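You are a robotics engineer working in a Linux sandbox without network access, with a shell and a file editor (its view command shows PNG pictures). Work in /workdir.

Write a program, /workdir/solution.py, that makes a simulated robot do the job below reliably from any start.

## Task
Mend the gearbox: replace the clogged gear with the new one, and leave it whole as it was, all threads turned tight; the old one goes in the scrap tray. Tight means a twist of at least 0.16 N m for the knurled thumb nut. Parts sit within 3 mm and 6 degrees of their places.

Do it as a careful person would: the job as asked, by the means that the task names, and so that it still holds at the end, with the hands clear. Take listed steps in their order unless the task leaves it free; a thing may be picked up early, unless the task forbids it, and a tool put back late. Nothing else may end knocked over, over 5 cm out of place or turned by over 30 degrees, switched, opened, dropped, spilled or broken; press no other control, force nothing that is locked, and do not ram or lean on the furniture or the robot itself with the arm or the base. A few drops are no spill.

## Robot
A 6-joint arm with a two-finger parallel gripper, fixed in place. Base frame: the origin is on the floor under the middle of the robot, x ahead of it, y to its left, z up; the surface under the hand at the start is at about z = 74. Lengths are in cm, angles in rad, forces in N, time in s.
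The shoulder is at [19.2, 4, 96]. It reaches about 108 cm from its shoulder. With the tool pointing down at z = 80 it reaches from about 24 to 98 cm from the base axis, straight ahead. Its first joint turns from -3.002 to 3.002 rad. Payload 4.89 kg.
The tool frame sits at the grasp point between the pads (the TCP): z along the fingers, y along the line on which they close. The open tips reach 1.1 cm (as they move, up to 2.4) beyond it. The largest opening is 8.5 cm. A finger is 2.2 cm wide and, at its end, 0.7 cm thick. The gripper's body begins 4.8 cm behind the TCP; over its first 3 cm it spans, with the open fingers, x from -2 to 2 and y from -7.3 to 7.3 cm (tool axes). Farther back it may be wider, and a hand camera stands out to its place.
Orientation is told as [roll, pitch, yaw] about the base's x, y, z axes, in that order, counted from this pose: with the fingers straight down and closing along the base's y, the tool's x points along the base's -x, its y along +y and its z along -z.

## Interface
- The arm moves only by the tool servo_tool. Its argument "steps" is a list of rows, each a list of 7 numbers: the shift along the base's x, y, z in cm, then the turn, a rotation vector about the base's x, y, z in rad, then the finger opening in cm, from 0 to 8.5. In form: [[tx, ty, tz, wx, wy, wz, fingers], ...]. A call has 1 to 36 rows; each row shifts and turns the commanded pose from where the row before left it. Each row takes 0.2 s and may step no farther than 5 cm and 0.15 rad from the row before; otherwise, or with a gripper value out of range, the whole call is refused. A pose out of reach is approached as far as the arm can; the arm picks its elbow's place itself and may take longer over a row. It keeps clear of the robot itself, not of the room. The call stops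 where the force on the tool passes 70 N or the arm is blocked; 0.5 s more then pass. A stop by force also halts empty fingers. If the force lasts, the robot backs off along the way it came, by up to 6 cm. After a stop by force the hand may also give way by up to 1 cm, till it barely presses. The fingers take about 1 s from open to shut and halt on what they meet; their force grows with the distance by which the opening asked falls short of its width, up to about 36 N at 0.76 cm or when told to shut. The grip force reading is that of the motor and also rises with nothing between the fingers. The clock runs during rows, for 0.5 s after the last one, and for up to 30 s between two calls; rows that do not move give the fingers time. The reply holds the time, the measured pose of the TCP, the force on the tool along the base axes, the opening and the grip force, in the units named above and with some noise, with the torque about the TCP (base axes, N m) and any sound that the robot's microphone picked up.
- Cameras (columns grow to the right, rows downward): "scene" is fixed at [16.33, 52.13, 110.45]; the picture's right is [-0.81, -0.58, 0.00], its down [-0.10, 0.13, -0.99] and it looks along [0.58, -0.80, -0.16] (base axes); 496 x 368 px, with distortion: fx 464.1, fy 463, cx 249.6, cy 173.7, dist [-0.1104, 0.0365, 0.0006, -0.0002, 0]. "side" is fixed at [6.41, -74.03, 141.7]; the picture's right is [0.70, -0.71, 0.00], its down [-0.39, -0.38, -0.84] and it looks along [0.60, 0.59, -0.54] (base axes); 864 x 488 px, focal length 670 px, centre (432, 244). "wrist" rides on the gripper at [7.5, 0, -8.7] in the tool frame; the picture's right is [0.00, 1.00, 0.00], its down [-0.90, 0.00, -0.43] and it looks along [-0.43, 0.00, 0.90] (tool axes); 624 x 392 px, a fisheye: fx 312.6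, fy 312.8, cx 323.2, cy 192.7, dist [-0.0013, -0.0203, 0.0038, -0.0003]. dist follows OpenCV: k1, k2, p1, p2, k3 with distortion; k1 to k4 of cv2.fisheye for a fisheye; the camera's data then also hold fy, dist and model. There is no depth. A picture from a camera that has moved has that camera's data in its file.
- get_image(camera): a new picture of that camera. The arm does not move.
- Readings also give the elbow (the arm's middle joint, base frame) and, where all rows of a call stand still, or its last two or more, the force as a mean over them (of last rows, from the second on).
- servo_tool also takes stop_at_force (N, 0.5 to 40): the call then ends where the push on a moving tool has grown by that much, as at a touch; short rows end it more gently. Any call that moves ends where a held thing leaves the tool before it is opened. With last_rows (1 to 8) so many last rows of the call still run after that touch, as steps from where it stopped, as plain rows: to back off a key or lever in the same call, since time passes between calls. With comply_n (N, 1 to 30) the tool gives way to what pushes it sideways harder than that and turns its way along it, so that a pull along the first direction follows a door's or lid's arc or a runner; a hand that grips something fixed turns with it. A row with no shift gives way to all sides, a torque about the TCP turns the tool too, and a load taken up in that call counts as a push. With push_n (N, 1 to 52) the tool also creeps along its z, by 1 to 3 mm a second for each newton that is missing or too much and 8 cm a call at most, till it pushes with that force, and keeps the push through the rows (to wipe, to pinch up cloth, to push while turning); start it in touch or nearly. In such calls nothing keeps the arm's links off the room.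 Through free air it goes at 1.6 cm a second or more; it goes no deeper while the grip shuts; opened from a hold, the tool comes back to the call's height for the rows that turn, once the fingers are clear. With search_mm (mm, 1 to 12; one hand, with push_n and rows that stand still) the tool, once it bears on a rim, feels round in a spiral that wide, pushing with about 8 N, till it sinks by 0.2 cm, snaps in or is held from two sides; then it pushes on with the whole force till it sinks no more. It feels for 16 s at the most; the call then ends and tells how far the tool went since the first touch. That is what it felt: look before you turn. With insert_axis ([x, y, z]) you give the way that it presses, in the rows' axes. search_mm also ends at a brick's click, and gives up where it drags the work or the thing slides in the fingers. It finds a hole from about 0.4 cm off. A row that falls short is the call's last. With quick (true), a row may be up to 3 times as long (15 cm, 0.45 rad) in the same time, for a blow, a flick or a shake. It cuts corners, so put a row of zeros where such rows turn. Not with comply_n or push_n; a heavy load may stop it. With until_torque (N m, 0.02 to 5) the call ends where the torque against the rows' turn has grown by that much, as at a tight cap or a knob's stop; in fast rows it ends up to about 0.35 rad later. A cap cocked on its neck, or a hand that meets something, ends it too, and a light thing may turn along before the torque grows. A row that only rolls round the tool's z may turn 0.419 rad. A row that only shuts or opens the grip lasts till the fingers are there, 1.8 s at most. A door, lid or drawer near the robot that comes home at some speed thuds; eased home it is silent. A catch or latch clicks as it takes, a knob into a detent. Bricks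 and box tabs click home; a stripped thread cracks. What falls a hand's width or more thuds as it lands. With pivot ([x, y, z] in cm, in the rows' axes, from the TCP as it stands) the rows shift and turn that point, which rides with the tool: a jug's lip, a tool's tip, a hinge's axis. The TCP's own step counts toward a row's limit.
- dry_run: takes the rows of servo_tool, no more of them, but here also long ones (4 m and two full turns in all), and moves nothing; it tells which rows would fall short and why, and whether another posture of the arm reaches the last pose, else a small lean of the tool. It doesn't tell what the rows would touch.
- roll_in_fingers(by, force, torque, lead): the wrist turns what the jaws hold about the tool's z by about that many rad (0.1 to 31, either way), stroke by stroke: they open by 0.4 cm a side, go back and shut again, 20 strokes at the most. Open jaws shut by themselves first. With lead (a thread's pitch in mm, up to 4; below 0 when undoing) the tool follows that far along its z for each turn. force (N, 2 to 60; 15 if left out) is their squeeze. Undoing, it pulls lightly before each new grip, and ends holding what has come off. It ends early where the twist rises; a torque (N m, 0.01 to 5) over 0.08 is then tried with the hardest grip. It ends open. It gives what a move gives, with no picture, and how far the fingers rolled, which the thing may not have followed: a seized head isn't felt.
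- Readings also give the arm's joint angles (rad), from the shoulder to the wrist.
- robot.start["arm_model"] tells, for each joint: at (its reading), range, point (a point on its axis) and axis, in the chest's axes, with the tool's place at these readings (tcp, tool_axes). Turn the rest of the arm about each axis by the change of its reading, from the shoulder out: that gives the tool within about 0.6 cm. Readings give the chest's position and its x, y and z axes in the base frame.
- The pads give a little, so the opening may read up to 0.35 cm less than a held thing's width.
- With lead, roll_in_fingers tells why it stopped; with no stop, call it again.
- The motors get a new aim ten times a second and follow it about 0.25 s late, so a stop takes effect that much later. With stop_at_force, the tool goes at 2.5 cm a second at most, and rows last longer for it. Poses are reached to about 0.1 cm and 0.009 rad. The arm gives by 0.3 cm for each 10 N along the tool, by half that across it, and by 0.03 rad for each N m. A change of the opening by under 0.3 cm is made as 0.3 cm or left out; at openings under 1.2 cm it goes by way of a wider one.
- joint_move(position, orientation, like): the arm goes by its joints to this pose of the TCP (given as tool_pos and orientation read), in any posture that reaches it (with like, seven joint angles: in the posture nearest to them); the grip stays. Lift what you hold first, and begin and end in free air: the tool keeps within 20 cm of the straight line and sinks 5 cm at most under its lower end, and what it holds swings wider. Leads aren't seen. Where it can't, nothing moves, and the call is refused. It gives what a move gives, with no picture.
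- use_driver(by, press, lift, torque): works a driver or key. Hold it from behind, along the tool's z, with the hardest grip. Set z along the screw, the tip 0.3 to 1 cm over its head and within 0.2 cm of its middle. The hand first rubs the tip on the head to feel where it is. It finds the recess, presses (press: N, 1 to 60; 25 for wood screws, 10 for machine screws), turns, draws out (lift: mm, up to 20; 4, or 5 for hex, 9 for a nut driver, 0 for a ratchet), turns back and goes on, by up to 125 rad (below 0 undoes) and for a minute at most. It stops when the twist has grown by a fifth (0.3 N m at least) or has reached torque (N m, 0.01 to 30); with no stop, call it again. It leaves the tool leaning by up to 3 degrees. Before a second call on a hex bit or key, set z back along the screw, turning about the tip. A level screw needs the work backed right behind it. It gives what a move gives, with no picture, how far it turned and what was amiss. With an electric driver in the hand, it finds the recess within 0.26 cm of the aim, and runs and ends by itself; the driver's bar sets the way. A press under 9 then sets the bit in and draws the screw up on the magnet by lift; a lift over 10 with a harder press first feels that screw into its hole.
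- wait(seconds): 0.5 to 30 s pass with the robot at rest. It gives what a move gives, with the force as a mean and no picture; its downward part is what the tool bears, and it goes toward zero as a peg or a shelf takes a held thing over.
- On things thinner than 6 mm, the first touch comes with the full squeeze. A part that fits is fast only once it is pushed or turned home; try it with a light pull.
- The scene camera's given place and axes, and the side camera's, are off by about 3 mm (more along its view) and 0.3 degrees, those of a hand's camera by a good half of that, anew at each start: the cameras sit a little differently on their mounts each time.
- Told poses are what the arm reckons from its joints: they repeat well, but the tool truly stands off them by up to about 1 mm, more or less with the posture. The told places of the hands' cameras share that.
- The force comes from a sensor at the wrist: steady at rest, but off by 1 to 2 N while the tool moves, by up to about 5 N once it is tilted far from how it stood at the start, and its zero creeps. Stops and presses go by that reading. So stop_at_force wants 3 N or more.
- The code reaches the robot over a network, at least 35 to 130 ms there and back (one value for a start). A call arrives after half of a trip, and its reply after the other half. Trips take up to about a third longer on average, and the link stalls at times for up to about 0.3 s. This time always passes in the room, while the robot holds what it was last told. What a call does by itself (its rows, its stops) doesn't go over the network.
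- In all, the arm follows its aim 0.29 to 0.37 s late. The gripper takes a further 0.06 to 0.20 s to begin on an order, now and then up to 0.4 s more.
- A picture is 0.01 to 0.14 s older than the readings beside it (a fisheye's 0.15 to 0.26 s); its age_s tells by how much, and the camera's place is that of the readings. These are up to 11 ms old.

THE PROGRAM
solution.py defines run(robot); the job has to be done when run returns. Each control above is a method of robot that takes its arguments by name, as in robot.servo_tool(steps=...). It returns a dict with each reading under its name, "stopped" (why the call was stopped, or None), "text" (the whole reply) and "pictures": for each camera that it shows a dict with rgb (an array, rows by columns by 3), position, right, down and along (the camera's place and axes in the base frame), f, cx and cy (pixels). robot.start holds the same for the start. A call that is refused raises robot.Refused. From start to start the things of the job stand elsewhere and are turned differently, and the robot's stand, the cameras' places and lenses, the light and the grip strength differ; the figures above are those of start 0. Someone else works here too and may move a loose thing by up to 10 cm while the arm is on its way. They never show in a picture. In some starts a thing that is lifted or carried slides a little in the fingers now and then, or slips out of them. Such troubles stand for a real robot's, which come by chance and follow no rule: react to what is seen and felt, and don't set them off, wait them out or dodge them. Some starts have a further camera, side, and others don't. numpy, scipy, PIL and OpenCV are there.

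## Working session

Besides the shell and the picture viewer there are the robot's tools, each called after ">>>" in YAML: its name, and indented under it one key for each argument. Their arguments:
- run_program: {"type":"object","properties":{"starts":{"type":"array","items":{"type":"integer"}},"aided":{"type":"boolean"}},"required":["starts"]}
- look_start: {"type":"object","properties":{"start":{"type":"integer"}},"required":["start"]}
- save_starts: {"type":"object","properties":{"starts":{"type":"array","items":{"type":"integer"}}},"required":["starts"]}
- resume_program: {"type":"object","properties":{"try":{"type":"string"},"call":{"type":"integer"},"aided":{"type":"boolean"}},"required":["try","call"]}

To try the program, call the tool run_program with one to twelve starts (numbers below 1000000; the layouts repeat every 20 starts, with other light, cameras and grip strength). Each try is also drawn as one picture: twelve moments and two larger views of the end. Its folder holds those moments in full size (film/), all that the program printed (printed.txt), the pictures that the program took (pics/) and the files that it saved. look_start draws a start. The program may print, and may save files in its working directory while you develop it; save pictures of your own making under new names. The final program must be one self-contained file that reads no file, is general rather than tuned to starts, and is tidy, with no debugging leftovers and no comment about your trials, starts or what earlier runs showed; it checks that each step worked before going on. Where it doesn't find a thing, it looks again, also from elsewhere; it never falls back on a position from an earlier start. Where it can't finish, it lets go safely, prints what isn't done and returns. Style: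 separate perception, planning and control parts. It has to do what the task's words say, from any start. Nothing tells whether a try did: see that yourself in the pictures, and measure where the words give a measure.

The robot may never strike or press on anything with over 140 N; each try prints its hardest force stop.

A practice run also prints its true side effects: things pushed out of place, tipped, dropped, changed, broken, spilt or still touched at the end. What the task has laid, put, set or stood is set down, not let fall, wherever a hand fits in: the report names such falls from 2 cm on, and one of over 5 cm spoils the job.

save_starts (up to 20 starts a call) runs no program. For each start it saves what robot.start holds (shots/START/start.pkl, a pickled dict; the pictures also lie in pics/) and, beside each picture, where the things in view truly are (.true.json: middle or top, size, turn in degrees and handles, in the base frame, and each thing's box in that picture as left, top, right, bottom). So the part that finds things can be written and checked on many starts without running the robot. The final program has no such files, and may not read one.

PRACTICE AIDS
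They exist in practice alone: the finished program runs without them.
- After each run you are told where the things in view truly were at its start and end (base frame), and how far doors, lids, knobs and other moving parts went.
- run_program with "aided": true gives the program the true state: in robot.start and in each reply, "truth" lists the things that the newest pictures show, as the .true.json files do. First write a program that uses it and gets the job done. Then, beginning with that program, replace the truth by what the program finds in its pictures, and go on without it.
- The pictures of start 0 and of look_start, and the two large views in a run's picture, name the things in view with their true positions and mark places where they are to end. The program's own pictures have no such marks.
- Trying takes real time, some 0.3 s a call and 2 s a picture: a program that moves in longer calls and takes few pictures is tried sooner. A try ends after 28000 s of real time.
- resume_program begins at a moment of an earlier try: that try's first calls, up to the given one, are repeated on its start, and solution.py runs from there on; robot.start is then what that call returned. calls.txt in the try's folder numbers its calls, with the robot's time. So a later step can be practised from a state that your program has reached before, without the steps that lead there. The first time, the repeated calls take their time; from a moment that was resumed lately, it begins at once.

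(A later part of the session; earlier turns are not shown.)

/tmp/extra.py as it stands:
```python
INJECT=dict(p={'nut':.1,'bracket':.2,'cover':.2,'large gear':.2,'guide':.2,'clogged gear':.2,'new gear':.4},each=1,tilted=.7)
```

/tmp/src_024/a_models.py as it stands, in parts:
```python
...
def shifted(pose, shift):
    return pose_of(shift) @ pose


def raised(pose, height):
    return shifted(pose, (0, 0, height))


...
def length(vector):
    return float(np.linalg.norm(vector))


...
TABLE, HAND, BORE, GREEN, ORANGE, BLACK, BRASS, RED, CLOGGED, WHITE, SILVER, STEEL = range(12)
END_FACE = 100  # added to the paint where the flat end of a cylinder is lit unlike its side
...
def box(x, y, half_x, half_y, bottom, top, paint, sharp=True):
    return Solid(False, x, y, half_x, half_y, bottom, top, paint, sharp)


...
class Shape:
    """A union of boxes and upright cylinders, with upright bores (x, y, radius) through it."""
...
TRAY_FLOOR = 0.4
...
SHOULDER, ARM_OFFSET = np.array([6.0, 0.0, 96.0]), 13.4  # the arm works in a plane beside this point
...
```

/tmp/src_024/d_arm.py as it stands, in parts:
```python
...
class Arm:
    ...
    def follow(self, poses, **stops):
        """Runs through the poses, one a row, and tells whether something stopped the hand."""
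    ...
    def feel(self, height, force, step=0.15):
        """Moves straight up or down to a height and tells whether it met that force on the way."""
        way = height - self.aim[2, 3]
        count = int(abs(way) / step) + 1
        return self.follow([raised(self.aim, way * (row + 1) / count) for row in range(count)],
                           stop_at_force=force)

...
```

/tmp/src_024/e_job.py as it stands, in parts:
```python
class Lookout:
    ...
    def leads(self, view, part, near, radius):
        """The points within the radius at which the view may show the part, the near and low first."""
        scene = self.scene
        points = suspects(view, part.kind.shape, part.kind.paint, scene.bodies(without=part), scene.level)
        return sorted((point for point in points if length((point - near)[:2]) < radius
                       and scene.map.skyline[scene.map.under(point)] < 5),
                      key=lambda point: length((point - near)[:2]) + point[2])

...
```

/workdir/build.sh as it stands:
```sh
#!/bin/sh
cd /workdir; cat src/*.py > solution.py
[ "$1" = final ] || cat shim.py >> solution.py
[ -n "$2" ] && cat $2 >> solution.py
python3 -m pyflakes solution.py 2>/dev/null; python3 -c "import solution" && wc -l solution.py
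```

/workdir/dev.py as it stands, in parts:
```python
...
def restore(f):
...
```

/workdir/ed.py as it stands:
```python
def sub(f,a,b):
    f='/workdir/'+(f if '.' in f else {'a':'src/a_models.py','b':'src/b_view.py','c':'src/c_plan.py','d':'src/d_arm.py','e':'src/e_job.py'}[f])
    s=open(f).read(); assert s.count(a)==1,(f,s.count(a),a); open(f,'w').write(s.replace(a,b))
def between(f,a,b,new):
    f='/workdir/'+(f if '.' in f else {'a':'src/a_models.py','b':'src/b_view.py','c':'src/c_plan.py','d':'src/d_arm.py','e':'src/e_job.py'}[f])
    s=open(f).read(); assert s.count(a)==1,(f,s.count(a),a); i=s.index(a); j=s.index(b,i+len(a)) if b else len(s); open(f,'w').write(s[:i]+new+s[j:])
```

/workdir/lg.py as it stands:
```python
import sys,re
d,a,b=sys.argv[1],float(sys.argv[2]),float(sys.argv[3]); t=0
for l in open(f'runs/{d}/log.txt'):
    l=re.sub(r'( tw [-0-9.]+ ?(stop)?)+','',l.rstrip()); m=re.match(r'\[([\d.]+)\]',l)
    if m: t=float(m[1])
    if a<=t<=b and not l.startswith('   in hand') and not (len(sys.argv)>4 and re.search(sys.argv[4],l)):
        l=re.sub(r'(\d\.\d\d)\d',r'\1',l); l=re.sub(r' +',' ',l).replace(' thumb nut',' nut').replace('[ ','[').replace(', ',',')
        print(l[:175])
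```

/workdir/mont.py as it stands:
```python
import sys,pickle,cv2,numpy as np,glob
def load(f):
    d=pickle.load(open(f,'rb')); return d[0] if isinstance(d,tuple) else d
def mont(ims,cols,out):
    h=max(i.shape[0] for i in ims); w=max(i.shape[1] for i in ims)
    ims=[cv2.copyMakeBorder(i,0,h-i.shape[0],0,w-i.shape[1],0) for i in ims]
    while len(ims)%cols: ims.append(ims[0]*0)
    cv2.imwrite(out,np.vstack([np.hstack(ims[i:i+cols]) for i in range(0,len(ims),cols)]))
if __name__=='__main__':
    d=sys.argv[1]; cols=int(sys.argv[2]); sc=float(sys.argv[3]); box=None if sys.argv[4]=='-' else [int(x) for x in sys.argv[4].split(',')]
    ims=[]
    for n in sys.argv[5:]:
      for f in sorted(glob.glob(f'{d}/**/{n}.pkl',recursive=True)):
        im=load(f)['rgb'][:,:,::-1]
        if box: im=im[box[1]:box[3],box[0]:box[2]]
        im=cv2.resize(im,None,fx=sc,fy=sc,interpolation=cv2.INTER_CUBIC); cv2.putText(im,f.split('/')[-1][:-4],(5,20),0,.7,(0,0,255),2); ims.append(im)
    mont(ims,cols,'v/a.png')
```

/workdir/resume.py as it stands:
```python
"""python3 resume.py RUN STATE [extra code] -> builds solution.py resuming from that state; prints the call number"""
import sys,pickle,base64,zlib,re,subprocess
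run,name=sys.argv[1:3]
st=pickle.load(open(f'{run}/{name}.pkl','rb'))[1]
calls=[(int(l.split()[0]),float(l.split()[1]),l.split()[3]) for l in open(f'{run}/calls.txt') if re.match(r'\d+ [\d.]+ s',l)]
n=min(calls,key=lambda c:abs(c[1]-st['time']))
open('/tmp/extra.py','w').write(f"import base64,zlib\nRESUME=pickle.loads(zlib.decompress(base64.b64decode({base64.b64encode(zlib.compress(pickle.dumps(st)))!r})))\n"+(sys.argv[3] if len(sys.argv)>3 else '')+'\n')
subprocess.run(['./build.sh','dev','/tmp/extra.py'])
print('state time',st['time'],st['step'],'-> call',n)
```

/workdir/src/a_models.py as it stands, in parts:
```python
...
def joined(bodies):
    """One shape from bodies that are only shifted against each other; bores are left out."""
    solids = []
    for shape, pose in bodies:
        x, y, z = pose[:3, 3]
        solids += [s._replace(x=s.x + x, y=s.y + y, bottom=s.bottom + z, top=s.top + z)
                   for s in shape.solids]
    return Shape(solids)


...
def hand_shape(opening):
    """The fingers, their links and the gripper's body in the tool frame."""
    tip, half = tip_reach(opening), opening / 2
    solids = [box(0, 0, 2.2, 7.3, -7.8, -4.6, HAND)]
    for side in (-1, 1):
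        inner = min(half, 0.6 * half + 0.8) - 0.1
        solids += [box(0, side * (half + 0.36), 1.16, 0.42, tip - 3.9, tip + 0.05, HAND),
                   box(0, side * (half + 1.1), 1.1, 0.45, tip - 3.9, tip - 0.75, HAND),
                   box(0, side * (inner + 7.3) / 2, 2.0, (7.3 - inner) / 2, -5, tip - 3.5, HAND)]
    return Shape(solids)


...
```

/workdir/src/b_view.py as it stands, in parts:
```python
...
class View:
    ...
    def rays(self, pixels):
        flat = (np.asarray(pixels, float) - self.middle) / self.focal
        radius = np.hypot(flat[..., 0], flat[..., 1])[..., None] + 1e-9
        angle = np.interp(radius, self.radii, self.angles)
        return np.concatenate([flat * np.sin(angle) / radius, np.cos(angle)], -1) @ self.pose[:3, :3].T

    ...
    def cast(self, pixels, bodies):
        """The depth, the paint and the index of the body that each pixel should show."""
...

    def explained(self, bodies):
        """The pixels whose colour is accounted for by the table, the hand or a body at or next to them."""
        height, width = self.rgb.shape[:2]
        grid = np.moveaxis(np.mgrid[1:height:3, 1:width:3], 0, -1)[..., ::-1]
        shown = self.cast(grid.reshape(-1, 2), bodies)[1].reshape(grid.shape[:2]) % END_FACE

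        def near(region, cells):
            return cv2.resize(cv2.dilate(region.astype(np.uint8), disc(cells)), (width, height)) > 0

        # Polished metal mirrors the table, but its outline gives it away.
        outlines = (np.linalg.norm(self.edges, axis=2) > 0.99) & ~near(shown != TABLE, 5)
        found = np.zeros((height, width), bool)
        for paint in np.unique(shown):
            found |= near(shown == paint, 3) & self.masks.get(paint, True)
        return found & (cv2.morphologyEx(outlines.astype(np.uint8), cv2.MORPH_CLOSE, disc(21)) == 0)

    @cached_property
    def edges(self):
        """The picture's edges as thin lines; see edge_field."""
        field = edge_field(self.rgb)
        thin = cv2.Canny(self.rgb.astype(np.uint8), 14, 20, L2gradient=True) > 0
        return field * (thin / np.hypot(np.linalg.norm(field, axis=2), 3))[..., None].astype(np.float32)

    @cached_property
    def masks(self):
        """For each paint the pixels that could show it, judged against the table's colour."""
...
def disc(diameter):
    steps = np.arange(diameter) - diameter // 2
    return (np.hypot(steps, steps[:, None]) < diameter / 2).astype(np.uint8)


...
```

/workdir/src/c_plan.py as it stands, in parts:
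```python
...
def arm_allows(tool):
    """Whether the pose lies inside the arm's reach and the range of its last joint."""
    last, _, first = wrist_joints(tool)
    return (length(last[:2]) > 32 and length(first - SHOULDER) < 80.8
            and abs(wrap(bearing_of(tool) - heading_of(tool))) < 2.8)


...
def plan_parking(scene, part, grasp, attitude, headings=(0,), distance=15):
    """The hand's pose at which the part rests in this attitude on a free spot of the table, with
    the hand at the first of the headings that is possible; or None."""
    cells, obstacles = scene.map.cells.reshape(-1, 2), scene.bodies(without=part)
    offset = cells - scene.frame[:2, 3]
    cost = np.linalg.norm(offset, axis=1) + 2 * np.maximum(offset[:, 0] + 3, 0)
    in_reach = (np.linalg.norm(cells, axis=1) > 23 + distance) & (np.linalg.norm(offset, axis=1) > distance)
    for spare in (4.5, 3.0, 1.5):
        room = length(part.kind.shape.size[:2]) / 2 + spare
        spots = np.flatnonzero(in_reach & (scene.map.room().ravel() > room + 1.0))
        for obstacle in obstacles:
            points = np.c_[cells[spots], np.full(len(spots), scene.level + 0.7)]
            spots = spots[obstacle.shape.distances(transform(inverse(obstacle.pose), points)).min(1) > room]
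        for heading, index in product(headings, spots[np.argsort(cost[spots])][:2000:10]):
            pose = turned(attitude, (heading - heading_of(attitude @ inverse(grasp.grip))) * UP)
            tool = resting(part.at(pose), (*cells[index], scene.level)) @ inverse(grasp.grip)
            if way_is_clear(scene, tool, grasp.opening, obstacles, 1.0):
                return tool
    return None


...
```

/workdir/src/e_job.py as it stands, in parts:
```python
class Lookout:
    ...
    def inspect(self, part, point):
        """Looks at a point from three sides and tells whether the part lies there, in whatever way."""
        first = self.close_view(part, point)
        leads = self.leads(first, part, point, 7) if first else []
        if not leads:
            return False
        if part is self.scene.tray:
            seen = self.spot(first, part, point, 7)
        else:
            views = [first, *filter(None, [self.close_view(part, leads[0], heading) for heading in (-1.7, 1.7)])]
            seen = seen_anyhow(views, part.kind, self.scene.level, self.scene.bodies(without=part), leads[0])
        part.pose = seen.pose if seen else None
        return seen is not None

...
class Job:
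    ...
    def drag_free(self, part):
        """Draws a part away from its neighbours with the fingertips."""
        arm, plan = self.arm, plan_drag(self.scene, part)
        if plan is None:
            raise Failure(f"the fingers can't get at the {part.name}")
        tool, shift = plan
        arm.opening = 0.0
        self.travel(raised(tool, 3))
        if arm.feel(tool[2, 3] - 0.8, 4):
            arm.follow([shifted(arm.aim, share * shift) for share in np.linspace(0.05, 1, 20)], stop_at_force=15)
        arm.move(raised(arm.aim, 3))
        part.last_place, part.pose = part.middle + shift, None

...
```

View /tmp/a.png

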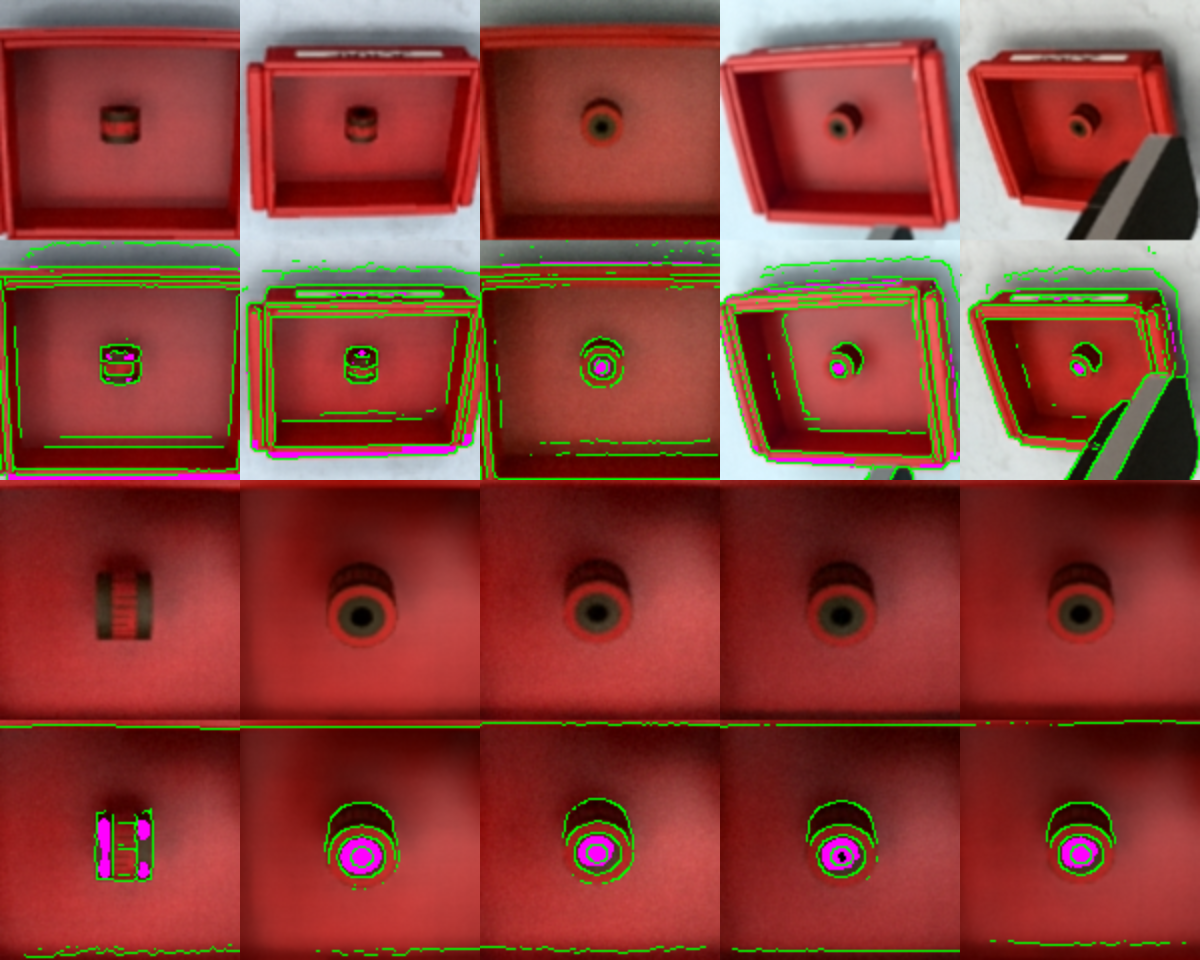

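```bash
cd /workdir; python3 - <<'E'
from ed import *
between('b','    def explained(self, bodies):','    @cached_property\n    def edges','''    def explained(self, bodies):
        """The pixels whose colour is accounted for by the table, the hand or a body at or next to them."""
        height, width = self.rgb.shape[:2]
        grid = np.moveaxis(np.mgrid[1:height:3, 1:width:3], 0, -1)[..., ::-1]
        depth, shown, _ = np.reshape(self.cast(grid.reshape(-1, 2), bodies), (3, *grid.shape[:2]))

        def near(region, cells):
            return cv2.resize(cv2.dilate(region.astype(np.uint8), disc(cells)), (width, height)) > 0

        found = np.zeros((height, width), bool)
        for paint in np.unique(shown):
            found |= near(shown == paint, 3) & self.masks.get(paint % END_FACE, True)
        # A thing as pale as the table or as red as the tray's floor still has an outline.
        tray_depth = np.where(shown == RED, -depth * self.rays(grid)[..., 2], 0)
        plain = (shown == TABLE) | (tray_depth > max(tray_depth.max() - TRAY_FLOOR - 0.05, 0))
        outlines = (np.linalg.norm(self.edges, axis=2) > 0.99) & ~near(~plain, 5)
        return found & (cv2.morphologyEx(outlines.astype(np.uint8), cv2.MORPH_CLOSE, disc(21)) == 0)

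''')
between('a','''        inner = min(half, 0.6 * half + 0.8) - 0.1''','''    return Shape(solids)
''','''        inner = min(half, 0.6 * half + 0.8) - 0.1
        solids += [box(0, side * (half + 0.36), 1.16, 0.42, tip - 3.9, tip + 0.05, HAND),
                   box(0, side * (half + 1.1), 1.1, 0.45, tip - 3.9, tip - 0.75, HAND)]
        for outer, back, front in ((3.8 + 0.82 * half, tip - 5.2, tip - 3.5), (5 + 0.54 * half, -5, tip - 5.2)):
            solids.append(box(0, side * (inner + outer) / 2, 2.0, (outer - inner) / 2, back, front, HAND))
''')
sub('c','length(last[:2]) > 32 and length(first - SHOULDER) < 80.8','length(last[:2]) > 32 and 21 < length(first - SHOULDER) < 80.8')
sub('e','''        if arm.feel(tool[2, 3] - 0.8, 4):
            arm.follow([shifted(arm.aim, share * shift) for share in np.linspace(0.05, 1, 20)], stop_at_force=15)
''','''        if arm.feel(tool[2, 3] - 0.8, 4):
            arm.follow([raised(arm.aim, -0.25)] * 3)
            arm.follow([shifted(arm.aim, share * shift) for share in np.linspace(0.05, 1, 20)], stop_at_force=20)
''')
sub('e','''        leads = self.leads(first, part, point, 7) if first else []
        if not leads:
            return False
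''','''        leads = sorted(self.leads(first, part, point, 7) if first else [], key=lambda lead: length(lead - point))
        if not leads:
            return False
''')
E
time python3 t11.py '022*,023*,024*'; python3 - <<'E'
from dev import *
ims=[]
for d,k in (('024_start16',43),('024_start16',76),('024_start16',94),('024_start16',97)):
    s,v,st=restore(f'runs/{d}/p{k:03d}.pkl'); im=v.raw[:,:,::-1].astype(np.uint8).copy()
    g=np.moveaxis(np.mgrid[:392,:624],0,-1)[...,::-1].reshape(-1,2); m=(v.cast(g,[])[1]==HAND).reshape(392,624).astype(np.uint8)
    im[cv2.morphologyEx(m,cv2.MORPH_GRADIENT,disc(3))>0]=(255,0,255); ims.append(im)
mont(ims,2,'/tmp/a.png')
E
```

```text
clogged gear pics 41 hit 31 miss 0  false 97
nut pics 203 hit 166 miss 0  false 431
filament guide pics 77 hit 75 miss 1 024/2/p029 false 6
gear cover pics 40 hit 40 miss 0  false 0
fan pics 35 hit 35 miss 0  false 26
reduction pics 53 hit 41 miss 0  false 85
new gear pics 116 hit 56 miss 9 024/0/p110 024/17/p046 024/32/p026 024/32/p027 024/32/p028 024/32/p032 024/32/p039 024/32/p040 024/32/p044 false 37
real	0m54.270s
user	0m55.119s
sys	0m1.483s
```

View /tmp/a.png

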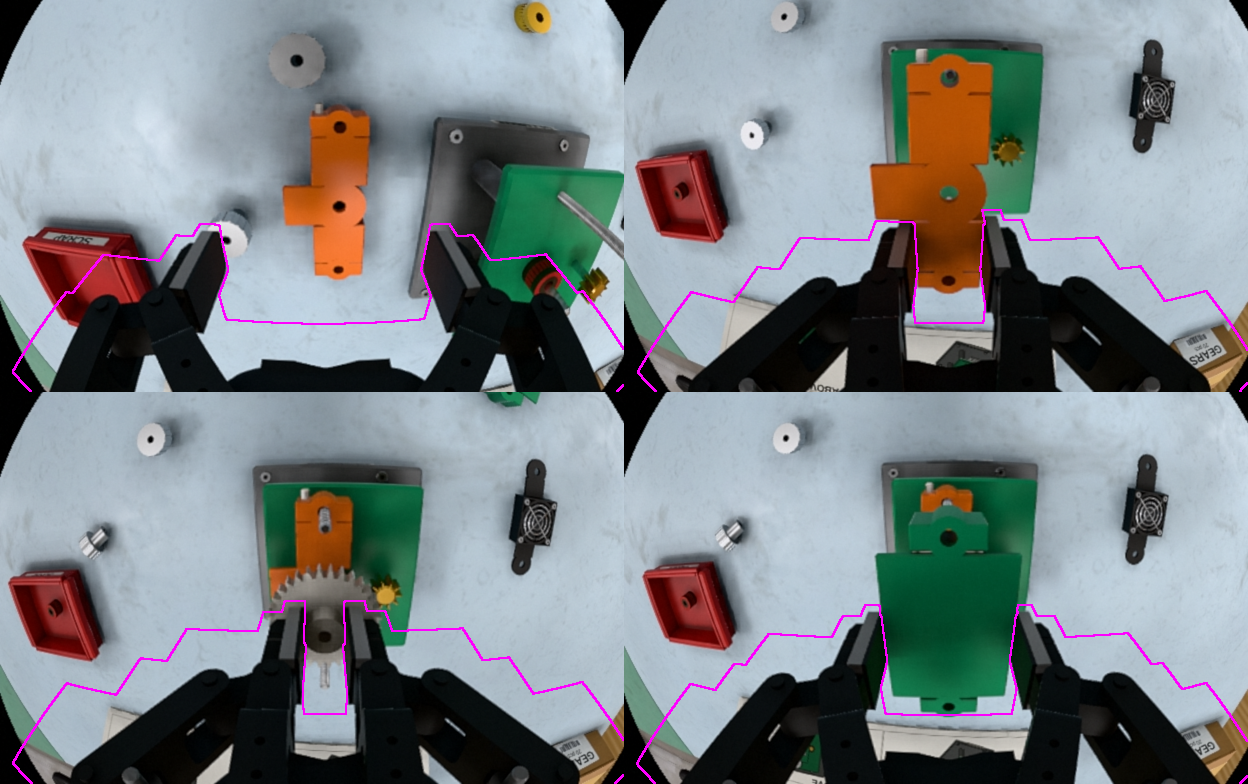

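```bash
cd /workdir; (OMP_NUM_THREADS=1 python3 t9.py '024*' > /tmp/t9_new.txt 2>&1 &); python3 resume.py runs/024_start16 s14 "
MAX_STEPS=1
_pug,_re=plan_upright_grasp,reachable
_n=[0]
def plan_upright_grasp(s,p): return None if _n[0]<2 else _pug(s,p)
def reachable(s,p,pl): return iter(()) if _n[0]<2 else _re(s,p,pl)
_wrap(Job,'drag_free',after=lambda s,r,p:(_n.__setitem__(0,_n[0]+1),print('dragged',s.arm.reading['tool_pos'])))
_f2=Arm.follow
def _fl(self,poses,**k):
    r=_f2(self,poses,**k)
    if traceback.extract_stack()[-2].name=='drag_free': print('drag row',r,self.reading['tool_pos'],self.reading['contact_force'])
    return r
Arm.follow=_fl
_isp=Scene.is_parked
Scene.is_parked=lambda s,p:_n[0]>=2 and _isp(s,p)
"
```

```text
1977 solution.py
state time 724.3 take off the filament guide -> call (327, 724.3, 'servo_tool')
```

>>> resume_program:
  try: "024_start16"
  call: 327
  aided: true

```text
start 16: the program ran to its end; ended at 892 s after 62 calls; force stops 0; side effects: none; picture: runs/025_start16/film.png
truly, at the start (base frame, cm): new gear middle [50.4, -9.3, 74.7], turned 155.0 degrees; filament guide middle [63.0, -10.7, 80.7], turned -90.0 degrees; large reduction gear middle [63.0, -10.0, 82.4], turned -90.0 degrees; gear cover middle [63.0, -10.0, 82.6], turned -90.0 degrees; bracket fan middle [63.0, -10.0, 84.4], turned -90.0 degrees; knurled thumb nut middle [58.8, -10.0, 85.2], turned -90.0 degrees; knurled thumb nut middle [67.2, -10.0, 85.2], turned -90.0 degrees; scrap tray top [69.0, -40.0, 74.4], turned -90.0 degrees
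truly, at the end (base frame, cm): new gear middle [50.4, -9.3, 74.7], turned 155.0 degrees; filament guide middle [72.7, -21.4, 74.9], turned -90.0 degrees; large reduction gear middle [45.5, -18.0, 74.9], turned -90.0 degrees; gear cover middle [46.1, 4.7, 75.1], turned -110.0 degrees; bracket fan middle [60.0, 7.8, 74.7], turned -90.0 degrees; knurled thumb nut middle [63.0, -26.2, 75.2], turned -85.0 degrees; knurled thumb nut middle [54.0, -22.0, 75.2], turned -105.0 degrees; clogged gear middle [63.0, -9.9, 80.5], turned -90.0 degrees; scrap tray top [69.0, -40.0, 74.4], turned -90.0 degrees; leaflet middle [95.8, -18.7, 87.3], turned -96.0 degrees; scrap tray middle [69.0, -40.0, 75.5], turned -90.0 degrees
[781.1] take off the filament guide: it had to be drawn into the open first
[841.5] take off the filament guide: it had to be drawn into the open first
[891.5] The gearbox is mended.
```

```bash
cd /workdir; python3 lg.py 025_start16 0 3000 'confirm|anyhow' | cut -c1-150; cat /tmp/t9_new.txt | cut -c1-110
```

```text
[724.3] == s01 take off the filament guide
 p1 leads filament guide: [[61.8,-20.4,74.9]] [([61.8,-20.9,74.9],-89.0,0)]
[751.4] located filament guide [61.72 -20.87 74.85] yaw 0.01 tilt 0.00 [([61.8,-20.9,74.9],-89.0,0)]
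[770.6] located filament guide [61.75 -20.89 74.85] yaw 0.00 tilt 0.00 [([61.8,-20.9,74.9],-89.0,0)]
[776.8] touch(4) at [61.77,-20.9,78.14] left 1.27 [0.8,-0.7,0.3]
drag row False [61.77,-20.91,78.13] [-0.5,0.1,4.5]
drag row True [62.53,-20.95,78.11] [0.6,-1.2,1.0]
dragged [62.51,-20.94,80.89]
take off the filament guide: it had to be drawn into the open first
[782.4] == s02 take off the filament guide
 p6 leads filament guide: [[62.6,-20.5,74.9]] [([62.7,-21.0,74.9],-89.0,0)]
[811.1] located filament guide [62.54 -21.01 74.85] yaw 0.01 tilt 0.00 [([62.7,-21.0,74.9],-89.0,0)]
[830.6] located filament guide [62.61 -21.00 74.85] yaw 0.01 tilt 0.00 [([62.7,-21.0,74.9],-89.0,0)]
[836.8] touch(4) at [62.6,-21.02,78.12] left 1.25 [0.1,-1.1,-0.3]
drag row False [62.59,-21.02,78.11] [-0.9,-0.5,4.1]
drag row True [64.31,-20.93,78.12] [0.7,-0.8,2.8]
dragged [64.2,-20.98,80.86]
take off the filament guide: it had to be drawn into the open first
[842.8] == s03 take off the filament guide
 p11 leads filament guide: [[64.0,-20.7,74.9]] [([64.1,-21.1,74.9],-89.0,0)]
[871.2] located filament guide [72.52 -21.44 74.85] yaw 0.00 tilt 0.00 [([72.7,-21.4,74.9],-90.0,0)]
The gearbox is mended.
024_start0 12 first thumb  | true tilt 180 | err 0.07 tilt 180 e 0.90 c 1.00 | 3s | old ilt 3.14 e 0.90 c 0.66
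024_start0 17 first thumb  | true tilt 90 | err 0.08 tilt 90 e 0.69 c 1.00 | 3s | old ilt 1.57 e 0.69 c 0.51
024_start0 21 first thumb  | not there | None | 4s | old None
024_start0 25 first thumb  | true tilt 69 | err 0.07 tilt 67 e 0.73 c 1.00 | 3s | old ilt 1.17 e 0.73 c 0.36
024_start0 30 first thumb  | true tilt 69 | err 0.07 tilt 67 e 0.72 c 1.00 | 3s | old None
024_start0 33 first thumb  | not there | None | 6s | old None
024_start0 36 first thumb  | not there | None | 4s | old None
024_start0 56 first thumb  | true tilt 69 | err 0.06 tilt 67 e 0.73 c 1.00 | 3s | old ilt 1.17 e 0.73 c 0.37
024_start0 60 first thumb  | true tilt 0 | err 0.07 tilt 0 e 0.77 c 1.00 | 4s | old ilt 0.00 e 0.77 c 0.76
024_start0 67 fan bracket | true tilt 180 | err 0.06 tilt 180 e 0.84 c 0.96 | 6s | old ilt 3.14 e 0.84 c 0.96
024_start0 72 fan bracket | true tilt 0 | err 0.08 tilt 0 e 0.94 c 0.88 | 6s | old ilt 0.00 e 0.95 c 0.88
024_start0 85 filament gui | true tilt 180 | err 0.18 tilt 180 e 0.90 c 0.91 | 11s | old lt 3.14 e 0.90 c 0.91
024_start0 90 filament gui | true tilt 180 | err 0.08 tilt 180 e 0.96 c 0.92 | 12s | old lt 3.14 e 0.95 c 0.92
024_start0 95 filament gui | true tilt 180 | err 0.07 tilt 180 e 0.94 c 0.90 | 11s | old lt 3.14 e 0.94 c 0.90
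024_start0 100 filament gui | true tilt 0 | err 0.12 tilt 0 e 0.91 c 0.96 | 11s | old lt 0.00 e 0.91 c 0.96 
024_start0 114 new gear | true tilt 0 | err 0.02 tilt 0 e 0.98 c 0.96 | 2s | old ilt 0.00 e 0.98 c 0.96
024_start1 15 gear cover | true tilt 180 | err 0.08 tilt 180 e 0.99 c 0.99 | 11s | old lt 3.14 e 0.99 c 0.99 
024_start1 20 gear cover | true tilt 0 | err 0.08 tilt 0 e 0.98 c 0.99 | 7s | old ilt 0.00 e 0.98 c 0.99
024_start16 9 second thumb | true tilt 180 | err 0.06 tilt 180 e 0.93 c 1.00 | 3s | old ilt 3.14 e 0.92 c 0.72
024_start16 14 second thumb | true tilt 180 | err 0.07 tilt 180 e 0.93 c 1.00 | 3s | old ilt 3.14 e 0.93 c 0.7
024_start16 19 second thumb | true tilt 90 | err 0.06 tilt 90 e 0.79 c 1.00 | 4s | old ilt 1.57 e 0.79 c 0.52
024_start16 23 second thumb | true tilt 0 | err 0.04 tilt 0 e 0.92 c 1.00 | 3s | old ilt 0.00 e 0.92 c 0.77
024_start16 29 fan bracket | true tilt 0 | err 0.05 tilt 0 e 0.97 c 0.92 | 6s | old ilt 0.00 e 0.97 c 0.92
024_start16 34 gear cover | true tilt 0 | err 0.06 tilt 0 e 0.87 c 0.99 | 7s | old ilt 0.00 e 0.88 c 0.99
024_start16 42 filament gui | true tilt 0 | err 0.09 tilt 0 e 0.94 c 0.98 | 12s | old lt 0.00 e 0.94 c 0.98 
024_start16 47 filament gui | true tilt 0 | err 0.10 tilt 0 e 0.96 c 0.98 | 12s | old lt 0.00 e 0.96 c 0.98 
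024_start16 52 filament gui | true tilt 0 | err 0.11 tilt 0 e 0.97 c 0.98 | 12s | old lt 0.00 e 0.97 c 0.98 
024_start16 57 filament gui | true tilt 0 | err 0.12 tilt 0 e 0.97 c 0.97 | 18s | old lt 0.00 e 0.97 c 0.97 
024_start16 68 new gear | true tilt 0 | err 0.10 tilt 0 e 0.99 c 0.98 | 2s | old ilt 0.00 e 0.99 c 0.98
024_start16 72 new gear | true tilt 180 | err 0.03 tilt 0 e 0.98 c 0.97 | 2s | old ilt 0.00 e 0.98 c 0.97
024_start16 85 large gear | not there | None | 4s | old None
024_start16 89 large gear | true tilt 180 | err 0.06 tilt 180 e 0.96 c 0.91 | 4s | old ilt 3.14 e 0.96 c 0.91
024_start16 93 large gear | true tilt 0 | err 0.08 tilt 0 e 0.92 c 0.93 | 3s | old ilt 0.01 e 0.92 c 0.93
024_start16 106 first thumb  | true tilt 69 | err 0.10 tilt 67 e 0.80 c 1.00 | 3s | old ilt 1.17 e 0.79 c 0.52
024_start16 110 first thumb  | true tilt 0 | err 0.07 tilt 0 e 0.87 c 1.00 | 3s | old ilt 0.00 e 0.87 c 0.75
024_start16 117 second thumb | true tilt 69 | err 0.10 tilt 67 e 0.74 c 1.00 | 3s | old ilt 1.17 e 0.74 c 0.49
024_start16 121 second thumb | true tilt 0 | err 0.07 tilt 0 e 0.84 c 1.00 | 3s | old ilt 0.00 e 0.84 c 0.76
024_start17 10 first thumb  | true tilt 180 | err 0.09 tilt 180 e 0.91 c 1.00 | 3s | old ilt 3.14 e 0.92 c 0.7
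024_start17 15 first thumb  | true tilt 90 | err 0.08 tilt 90 e 0.82 c 1.00 | 4s | old ilt 1.57 e 0.82 c 0.61
024_start17 19 first thumb  | true tilt 0 | err 0.06 tilt 0 e 0.88 c 1.00 | 3s | old ilt 0.00 e 0.89 c 0.79
024_start17 27 gear cover | true tilt 180 | err 0.05 tilt 180 e 0.96 c 0.99 | 10s | old lt 3.14 e 0.96 c 0.99 
024_start17 32 gear cover | true tilt 0 | err 0.08 tilt 0 e 0.98 c 0.99 | 7s | old lt 0.00 e 0.98 c 0.99 
024_start17 38 large gear | true tilt 0 | err 0.03 tilt 0 e 0.91 c 0.95 | 3s | old ilt 0.00 e 0.92 c 0.95
024_start17 50 new gear | true tilt 0 | err 0.07 tilt 0 e 0.99 c 0.99 | 2s | old ilt 0.00 e 0.99 c 0.99
024_start18 19 filament gui | true tilt 0 | err 0.12 tilt 0 e 0.98 c 0.97 | 11s | old lt 0.00 e 0.98 c 0.97 
024_start18 29 clogged gear | true tilt 90 | err 0.11 tilt 90 e 0.85 c 0.82 | 2s | old ilt 1.57 e 0.85 c 0.82
024_start18 46 large gear | not there | None | 3s | old None
024_start18 52 large gear | true tilt 0 | err 0.11 tilt 0 e 0.93 c 0.93 | 3s | old ilt 0.00 e 0.93 c 0.93
024_start19 10 second thumb | true tilt 69 | err 0.08 tilt 67 e 0.77 c 1.00 | 3s | old ilt 1.17 e 0.78 c 0.46
024_start19 15 second thumb | true tilt 0 | err 0.08 tilt 0 e 0.85 c 1.00 | 3s | old ilt 0.00 e 0.85 c 0.75
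024_start19 22 fan bracket | true tilt 0 | err 0.03 tilt 0 e 0.93 c 0.90 | 6s | old ilt 0.00 e 0.93 c 0.90
024_start19 29 large gear | true tilt 0 | err 0.04 tilt 0 e 0.91 c 0.93 | 3s | old lt 0.00 e 0.91 c 0.93 
024_start19 34 filament gui | true tilt 0 | err 0.10 tilt 0 e 0.96 c 0.98 | 11s | old ilt 0.00 e 0.96 c 0.98
024_start19 43 new gear | true tilt 90 | err 0.03 tilt 90 e 0.97 c 0.98 | 2s | old ilt 1.57 e 0.97 c 0.98
024_start19 47 new gear | true tilt 180 | err 0.03 tilt 0 e 0.99 c 0.97 | 2s | old ilt 0.00 e 0.99 c 0.97
024_start2 12 fan bracket | true tilt 0 | err 0.15 tilt 0 e 0.85 c 0.91 | 6s | old ilt 0.00 e 0.85 c 0.91
024_start2 17 fan bracket | true tilt 0 | err 0.14 tilt 0 e 0.95 c 0.93 | 6s | old ilt 0.00 e 0.95 c 0.93
024_start2 24 large gear | true tilt 0 | err 0.20 tilt 0 e 0.87 c 0.92 | 3s | old ilt 0.00 e 0.88 c 0.92
024_start2 30 filament gui | true tilt 9 | err 0.07 tilt 9 e 0.99 c 0.96 | 19s | old lt 0.16 e 0.99 c 0.96 
024_start2 35 filament gui | true tilt 0 | err 0.21 tilt 0 e 0.97 c 0.98 | 11s | old lt 0.00 e 0.97 c 0.98 
024_start2 45 new gear | true tilt 90 | err 0.13 tilt 90 e 0.95 c 0.98 | 2s | old ilt 1.57 e 0.95 c 0.98
024_start2 49 new gear | true tilt 90 | err 0.17 tilt 90 e 0.95 c 0.97 | 2s | old ilt 1.57 e 0.95 c 0.97
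024_start2 53 new gear | true tilt 0 | err 0.14 tilt 0 e 0.99 c 0.98 | 2s | old ilt 0.00 e 0.99 c 0.98
024_start2 69 fan bracket | true tilt 0 | err 0.17 tilt 0 e 0.95 c 0.93 | 7s | old ilt 0.00 e 0.95 c 0.93
024_start2 73 fan bracket | true tilt 0 | err 0.14 tilt 0 e 0.95 c 0.93 | 6s | old ilt 0.00 e 0.95 c 0.93
024_start24 12 first thumb  | not there | None | 4s | old None
024_start24 20 first thumb  | not there | None | 7s | old None
024_start24 23 first thumb  | not there | None | 7s | old None
024_start24 29 first thumb  | not there | None | 4s | old None
024_start24 33 first thumb  | not there | None | 6s | old None
024_start24 39 first thumb  | not there | None | 6s | old None
024_start24 46 first thumb  | not there | None | 4s | old None
024_start24 55 first thumb  | not there | None | 3s | old None
024_start24 63 first thumb  | not there | None | 5s | old None
024_start24 66 first thumb  | not there | None | 6s | old None
024_start24 71 first thumb  | not there | None | 4s | old None
024_start24 75 first thumb  | not there | None | 5s | old None
024_start24 78 first thumb  | not there | None | 4s | old None
024_start24 84 first thumb  | not there | None | 6s | old None
024_start24 96 first thumb  | not there | None | 4s | old None
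024_start27 9 second thumb | true tilt 0 | err 0.14 tilt 0 e 0.80 c 1.00 | 3s | old ilt 0.00 e 0.81 c 0.77
024_start27 23 filament gui | true tilt 0 | err 0.03 tilt 0 e 0.96 c 0.97 | 10s | old lt 0.00 e 0.96 c 0.97 
024_start3 14 gear cover | true tilt 0 | err 0.11 tilt 0 e 0.99 c 0.98 | 7s | old ilt 0.00 e 0.98 c 0.98
024_start3 23 filament gui | true tilt 0 | err 0.22 tilt 0 e 0.96 c 0.98 | 10s | old ilt 0.00 e 0.96 c 0.98
024_start3 30 clogged gear | true tilt 0 | err 0.09 tilt 0 e 0.94 c 0.87 | 2s | old ilt 0.01 e 0.94 c 0.87
024_start3 35 new gear | true tilt 0 | err 0.08 tilt 0 e 0.96 c 0.99 | 2s | old ilt 0.00 e 0.97 c 0.99
024_start3 42 filament gui | true tilt 180 | err 0.12 tilt 180 e 0.96 c 0.92 | 12s | old ilt 3.14 e 0.96 c 0.9
024_start3 53 large gear | true tilt 180 | err 0.07 tilt 180 e 0.96 c 0.93 | 3s | old ilt 3.14 e 0.96 c 0.93
024_start3 57 large gear | true tilt 0 | err 0.10 tilt 0 e 0.90 c 0.94 | 3s | old ilt 0.00 e 0.90 c 0.94
024_start3 70 first thumb  | true tilt 0 | err 0.03 tilt 0 e 0.88 c 1.00 | 3s | old ilt 0.00 e 0.87 c 0.80
024_start3 77 second thumb | true tilt 180 | err 0.04 tilt 180 e 0.91 c 1.00 | 3s | old ilt 3.14 e 0.91 c 0.80
024_start3 81 second thumb | true tilt 90 | err 0.10 tilt 90 e 0.82 c 1.00 | 3s | old ilt 1.57 e 0.82 c 0.64
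024_start3 85 second thumb | true tilt 0 | err 0.10 tilt 0 e 0.87 c 1.00 | 3s | old ilt 0.00 e 0.88 c 0.78
024_start3 89 second thumb | true tilt 0 | err 0.04 tilt 0 e 0.91 c 1.00 | 3s | old ilt 0.00 e 0.91 c 0.79
024_start30 14 gear cover | true tilt 180 | err 0.04 tilt 180 e 0.97 c 0.98 | 11s | old lt 3.14 e 0.97 c 0.98 
024_start30 19 gear cover | true tilt 0 | err 0.07 tilt 0 e 0.96 c 0.99 | 7s | old ilt 0.00 e 0.96 c 0.99
024_start30 25 large gear | true tilt 0 | err 0.07 tilt 0 e 0.95 c 0.93 | 3s | old ilt 0.00 e 0.94 c 0.93
024_start30 31 filament gui | true tilt 0 | err 0.13 tilt 0 e 0.97 c 0.95 | 11s | old lt 0.01 e 0.97 c 0.95 
024_start30 43 new gear | true tilt 90 | err 0.05 tilt 91 e 0.84 c 0.79 | 2s | old ilt 1.56 e 0.84 c 0.79
024_start30 47 new gear | true tilt 90 | err 0.03 tilt 90 e 0.92 c 0.96 | 2s | old ilt 1.57 e 0.92 c 0.96
024_start30 51 new gear | true tilt 90 | err 0.06 tilt 90 e 0.94 c 0.96 | 2s | old ilt 1.57 e 0.94 c 0.96
024_start30 55 new gear | true tilt 0 | err 0.05 tilt 0 e 0.99 c 0.98 | 2s | old ilt 0.00 e 0.99 c 0.98
024_start32 20 filament gui | true tilt 0 | err 0.27 tilt 0 e 0.93 c 0.98 | 10s | old ilt 0.00 e 0.93 c 0.98
024_start32 50 new gear | not there | None | 2s | old None
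```

```bash
cd /workdir; sed -i "s/print('drag row',r,/print('drag row',self.reading['stopped'],/" /tmp/extra.py; sed -i 's/_n\[0\]<2/_n[0]<1/g; s/_n\[0\]>=2/_n[0]>=1/' /tmp/extra.py; ./build.sh dev /tmp/extra.py
```

```text
1977 solution.py
```

>>> resume_program:
  try: "024_start16"
  call: 327
  aided: true

```text
start 16: the program ran to its end; ended at 873 s after 62 calls; force stops 0; side effects: none; picture: runs/026_start16/film.png
truly, at the start (base frame, cm): new gear middle [50.4, -9.3, 74.7], turned 155.0 degrees; filament guide middle [63.0, -10.7, 80.7], turned -90.0 degrees; large reduction gear middle [63.0, -10.0, 82.4], turned -90.0 degrees; gear cover middle [63.0, -10.0, 82.6], turned -90.0 degrees; bracket fan middle [63.0, -10.0, 84.4], turned -90.0 degrees; knurled thumb nut middle [58.8, -10.0, 85.2], turned -90.0 degrees; knurled thumb nut middle [67.2, -10.0, 85.2], turned -90.0 degrees; scrap tray top [69.0, -40.0, 74.4], turned -90.0 degrees
truly, at the end (base frame, cm): new gear middle [50.4, -9.3, 74.7], turned 155.0 degrees; filament guide middle [32.5, -1.1, 74.9], turned -89.0 degrees; large reduction gear middle [45.5, -18.0, 74.9], turned -90.0 degrees; gear cover middle [46.1, 4.7, 75.1], turned -110.0 degrees; bracket fan middle [60.0, 7.8, 74.7], turned -90.0 degrees; knurled thumb nut middle [63.0, -26.2, 75.2], turned -85.0 degrees; knurled thumb nut middle [54.0, -22.0, 75.2], turned -105.0 degrees; clogged gear middle [63.0, -9.9, 80.5], turned -90.0 degrees; scrap tray top [69.0, -40.0, 74.4], turned -90.0 degrees
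[784.1] take off the filament guide: it had to be drawn into the open first
[872.9] The gearbox is mended.
```

```bash
cd /workdir; python3 lg.py 026_start16 0 3000 'confirm|anyhow' | cut -c1-250
```

```text
[724.3] == s01 take off the filament guide
 p1 leads filament guide: [[61.8,-20.4,74.9]] [([61.8,-20.9,74.9],-89.0,0)]
[751.4] located filament guide [61.71 -20.87 74.85] yaw 0.01 tilt 0.00 [([61.8,-20.9,74.9],-89.0,0)]
[771.1] located filament guide [61.73 -20.88 74.85] yaw 0.00 tilt 0.00 [([61.8,-20.9,74.9],-89.0,0)]
[777.2] touch(4) at [61.77,-20.87,78.14] left 1.28 [0.6,-1.1,-0.1]
drag row None [61.77,-20.87,78.13] [-1.3,-0.1,6.6]
drag row stopped in row 18: the force on the tool changed by as much as was asked; the commanded pose now lies on the row's line,as far along as the tool got [67.17,-20.88,78.
dragged [67.03,-20.9,80.88]
take off the filament guide: it had to be drawn into the open first
[785.4] == s02 take off the filament guide
 p6 leads filament guide: [[66.5,-20.8,74.9]] [([66.6,-21.2,74.9],-89.0,0)]
[813.5] located filament guide [66.53 -21.22 74.85] yaw 0.01 tilt 0.00 [([66.6,-21.2,74.9],-89.0,0)]
[832.9] located filament guide [66.55 -21.18 74.85] yaw 0.01 tilt 0.00 [([66.6,-21.2,74.9],-89.0,0)]
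[842.8] grip 2.81 40.7 miss [0.01 -0.00 -0.02]
[856.8] touch(3.5) at [40.55,-6.8,76.97] left 1.98 [-0.4,-1.5,0.5]
 p11 spot filament guide: [32.57 -0.34 73.98] yaw 0.01 tilt 0.00 e 0.98 c 0.98
[870.5] located filament guide [32.49 -1.08 74.85] yaw 0.01 tilt 0.00 [([32.5,-1.1,74.9],-89.0,0)]
The gearbox is mended.
```

```bash
cd /workdir; python3 - <<'E'
from ed import *
sub('e','stop_at_force=20)','stop_at_force=30)')
sub('c','(np.linalg.norm(cells, axis=1) > 23 + distance)','(np.linalg.norm(cells, axis=1) > 44)')
E
./build.sh
```

```text
1959 solution.py
```

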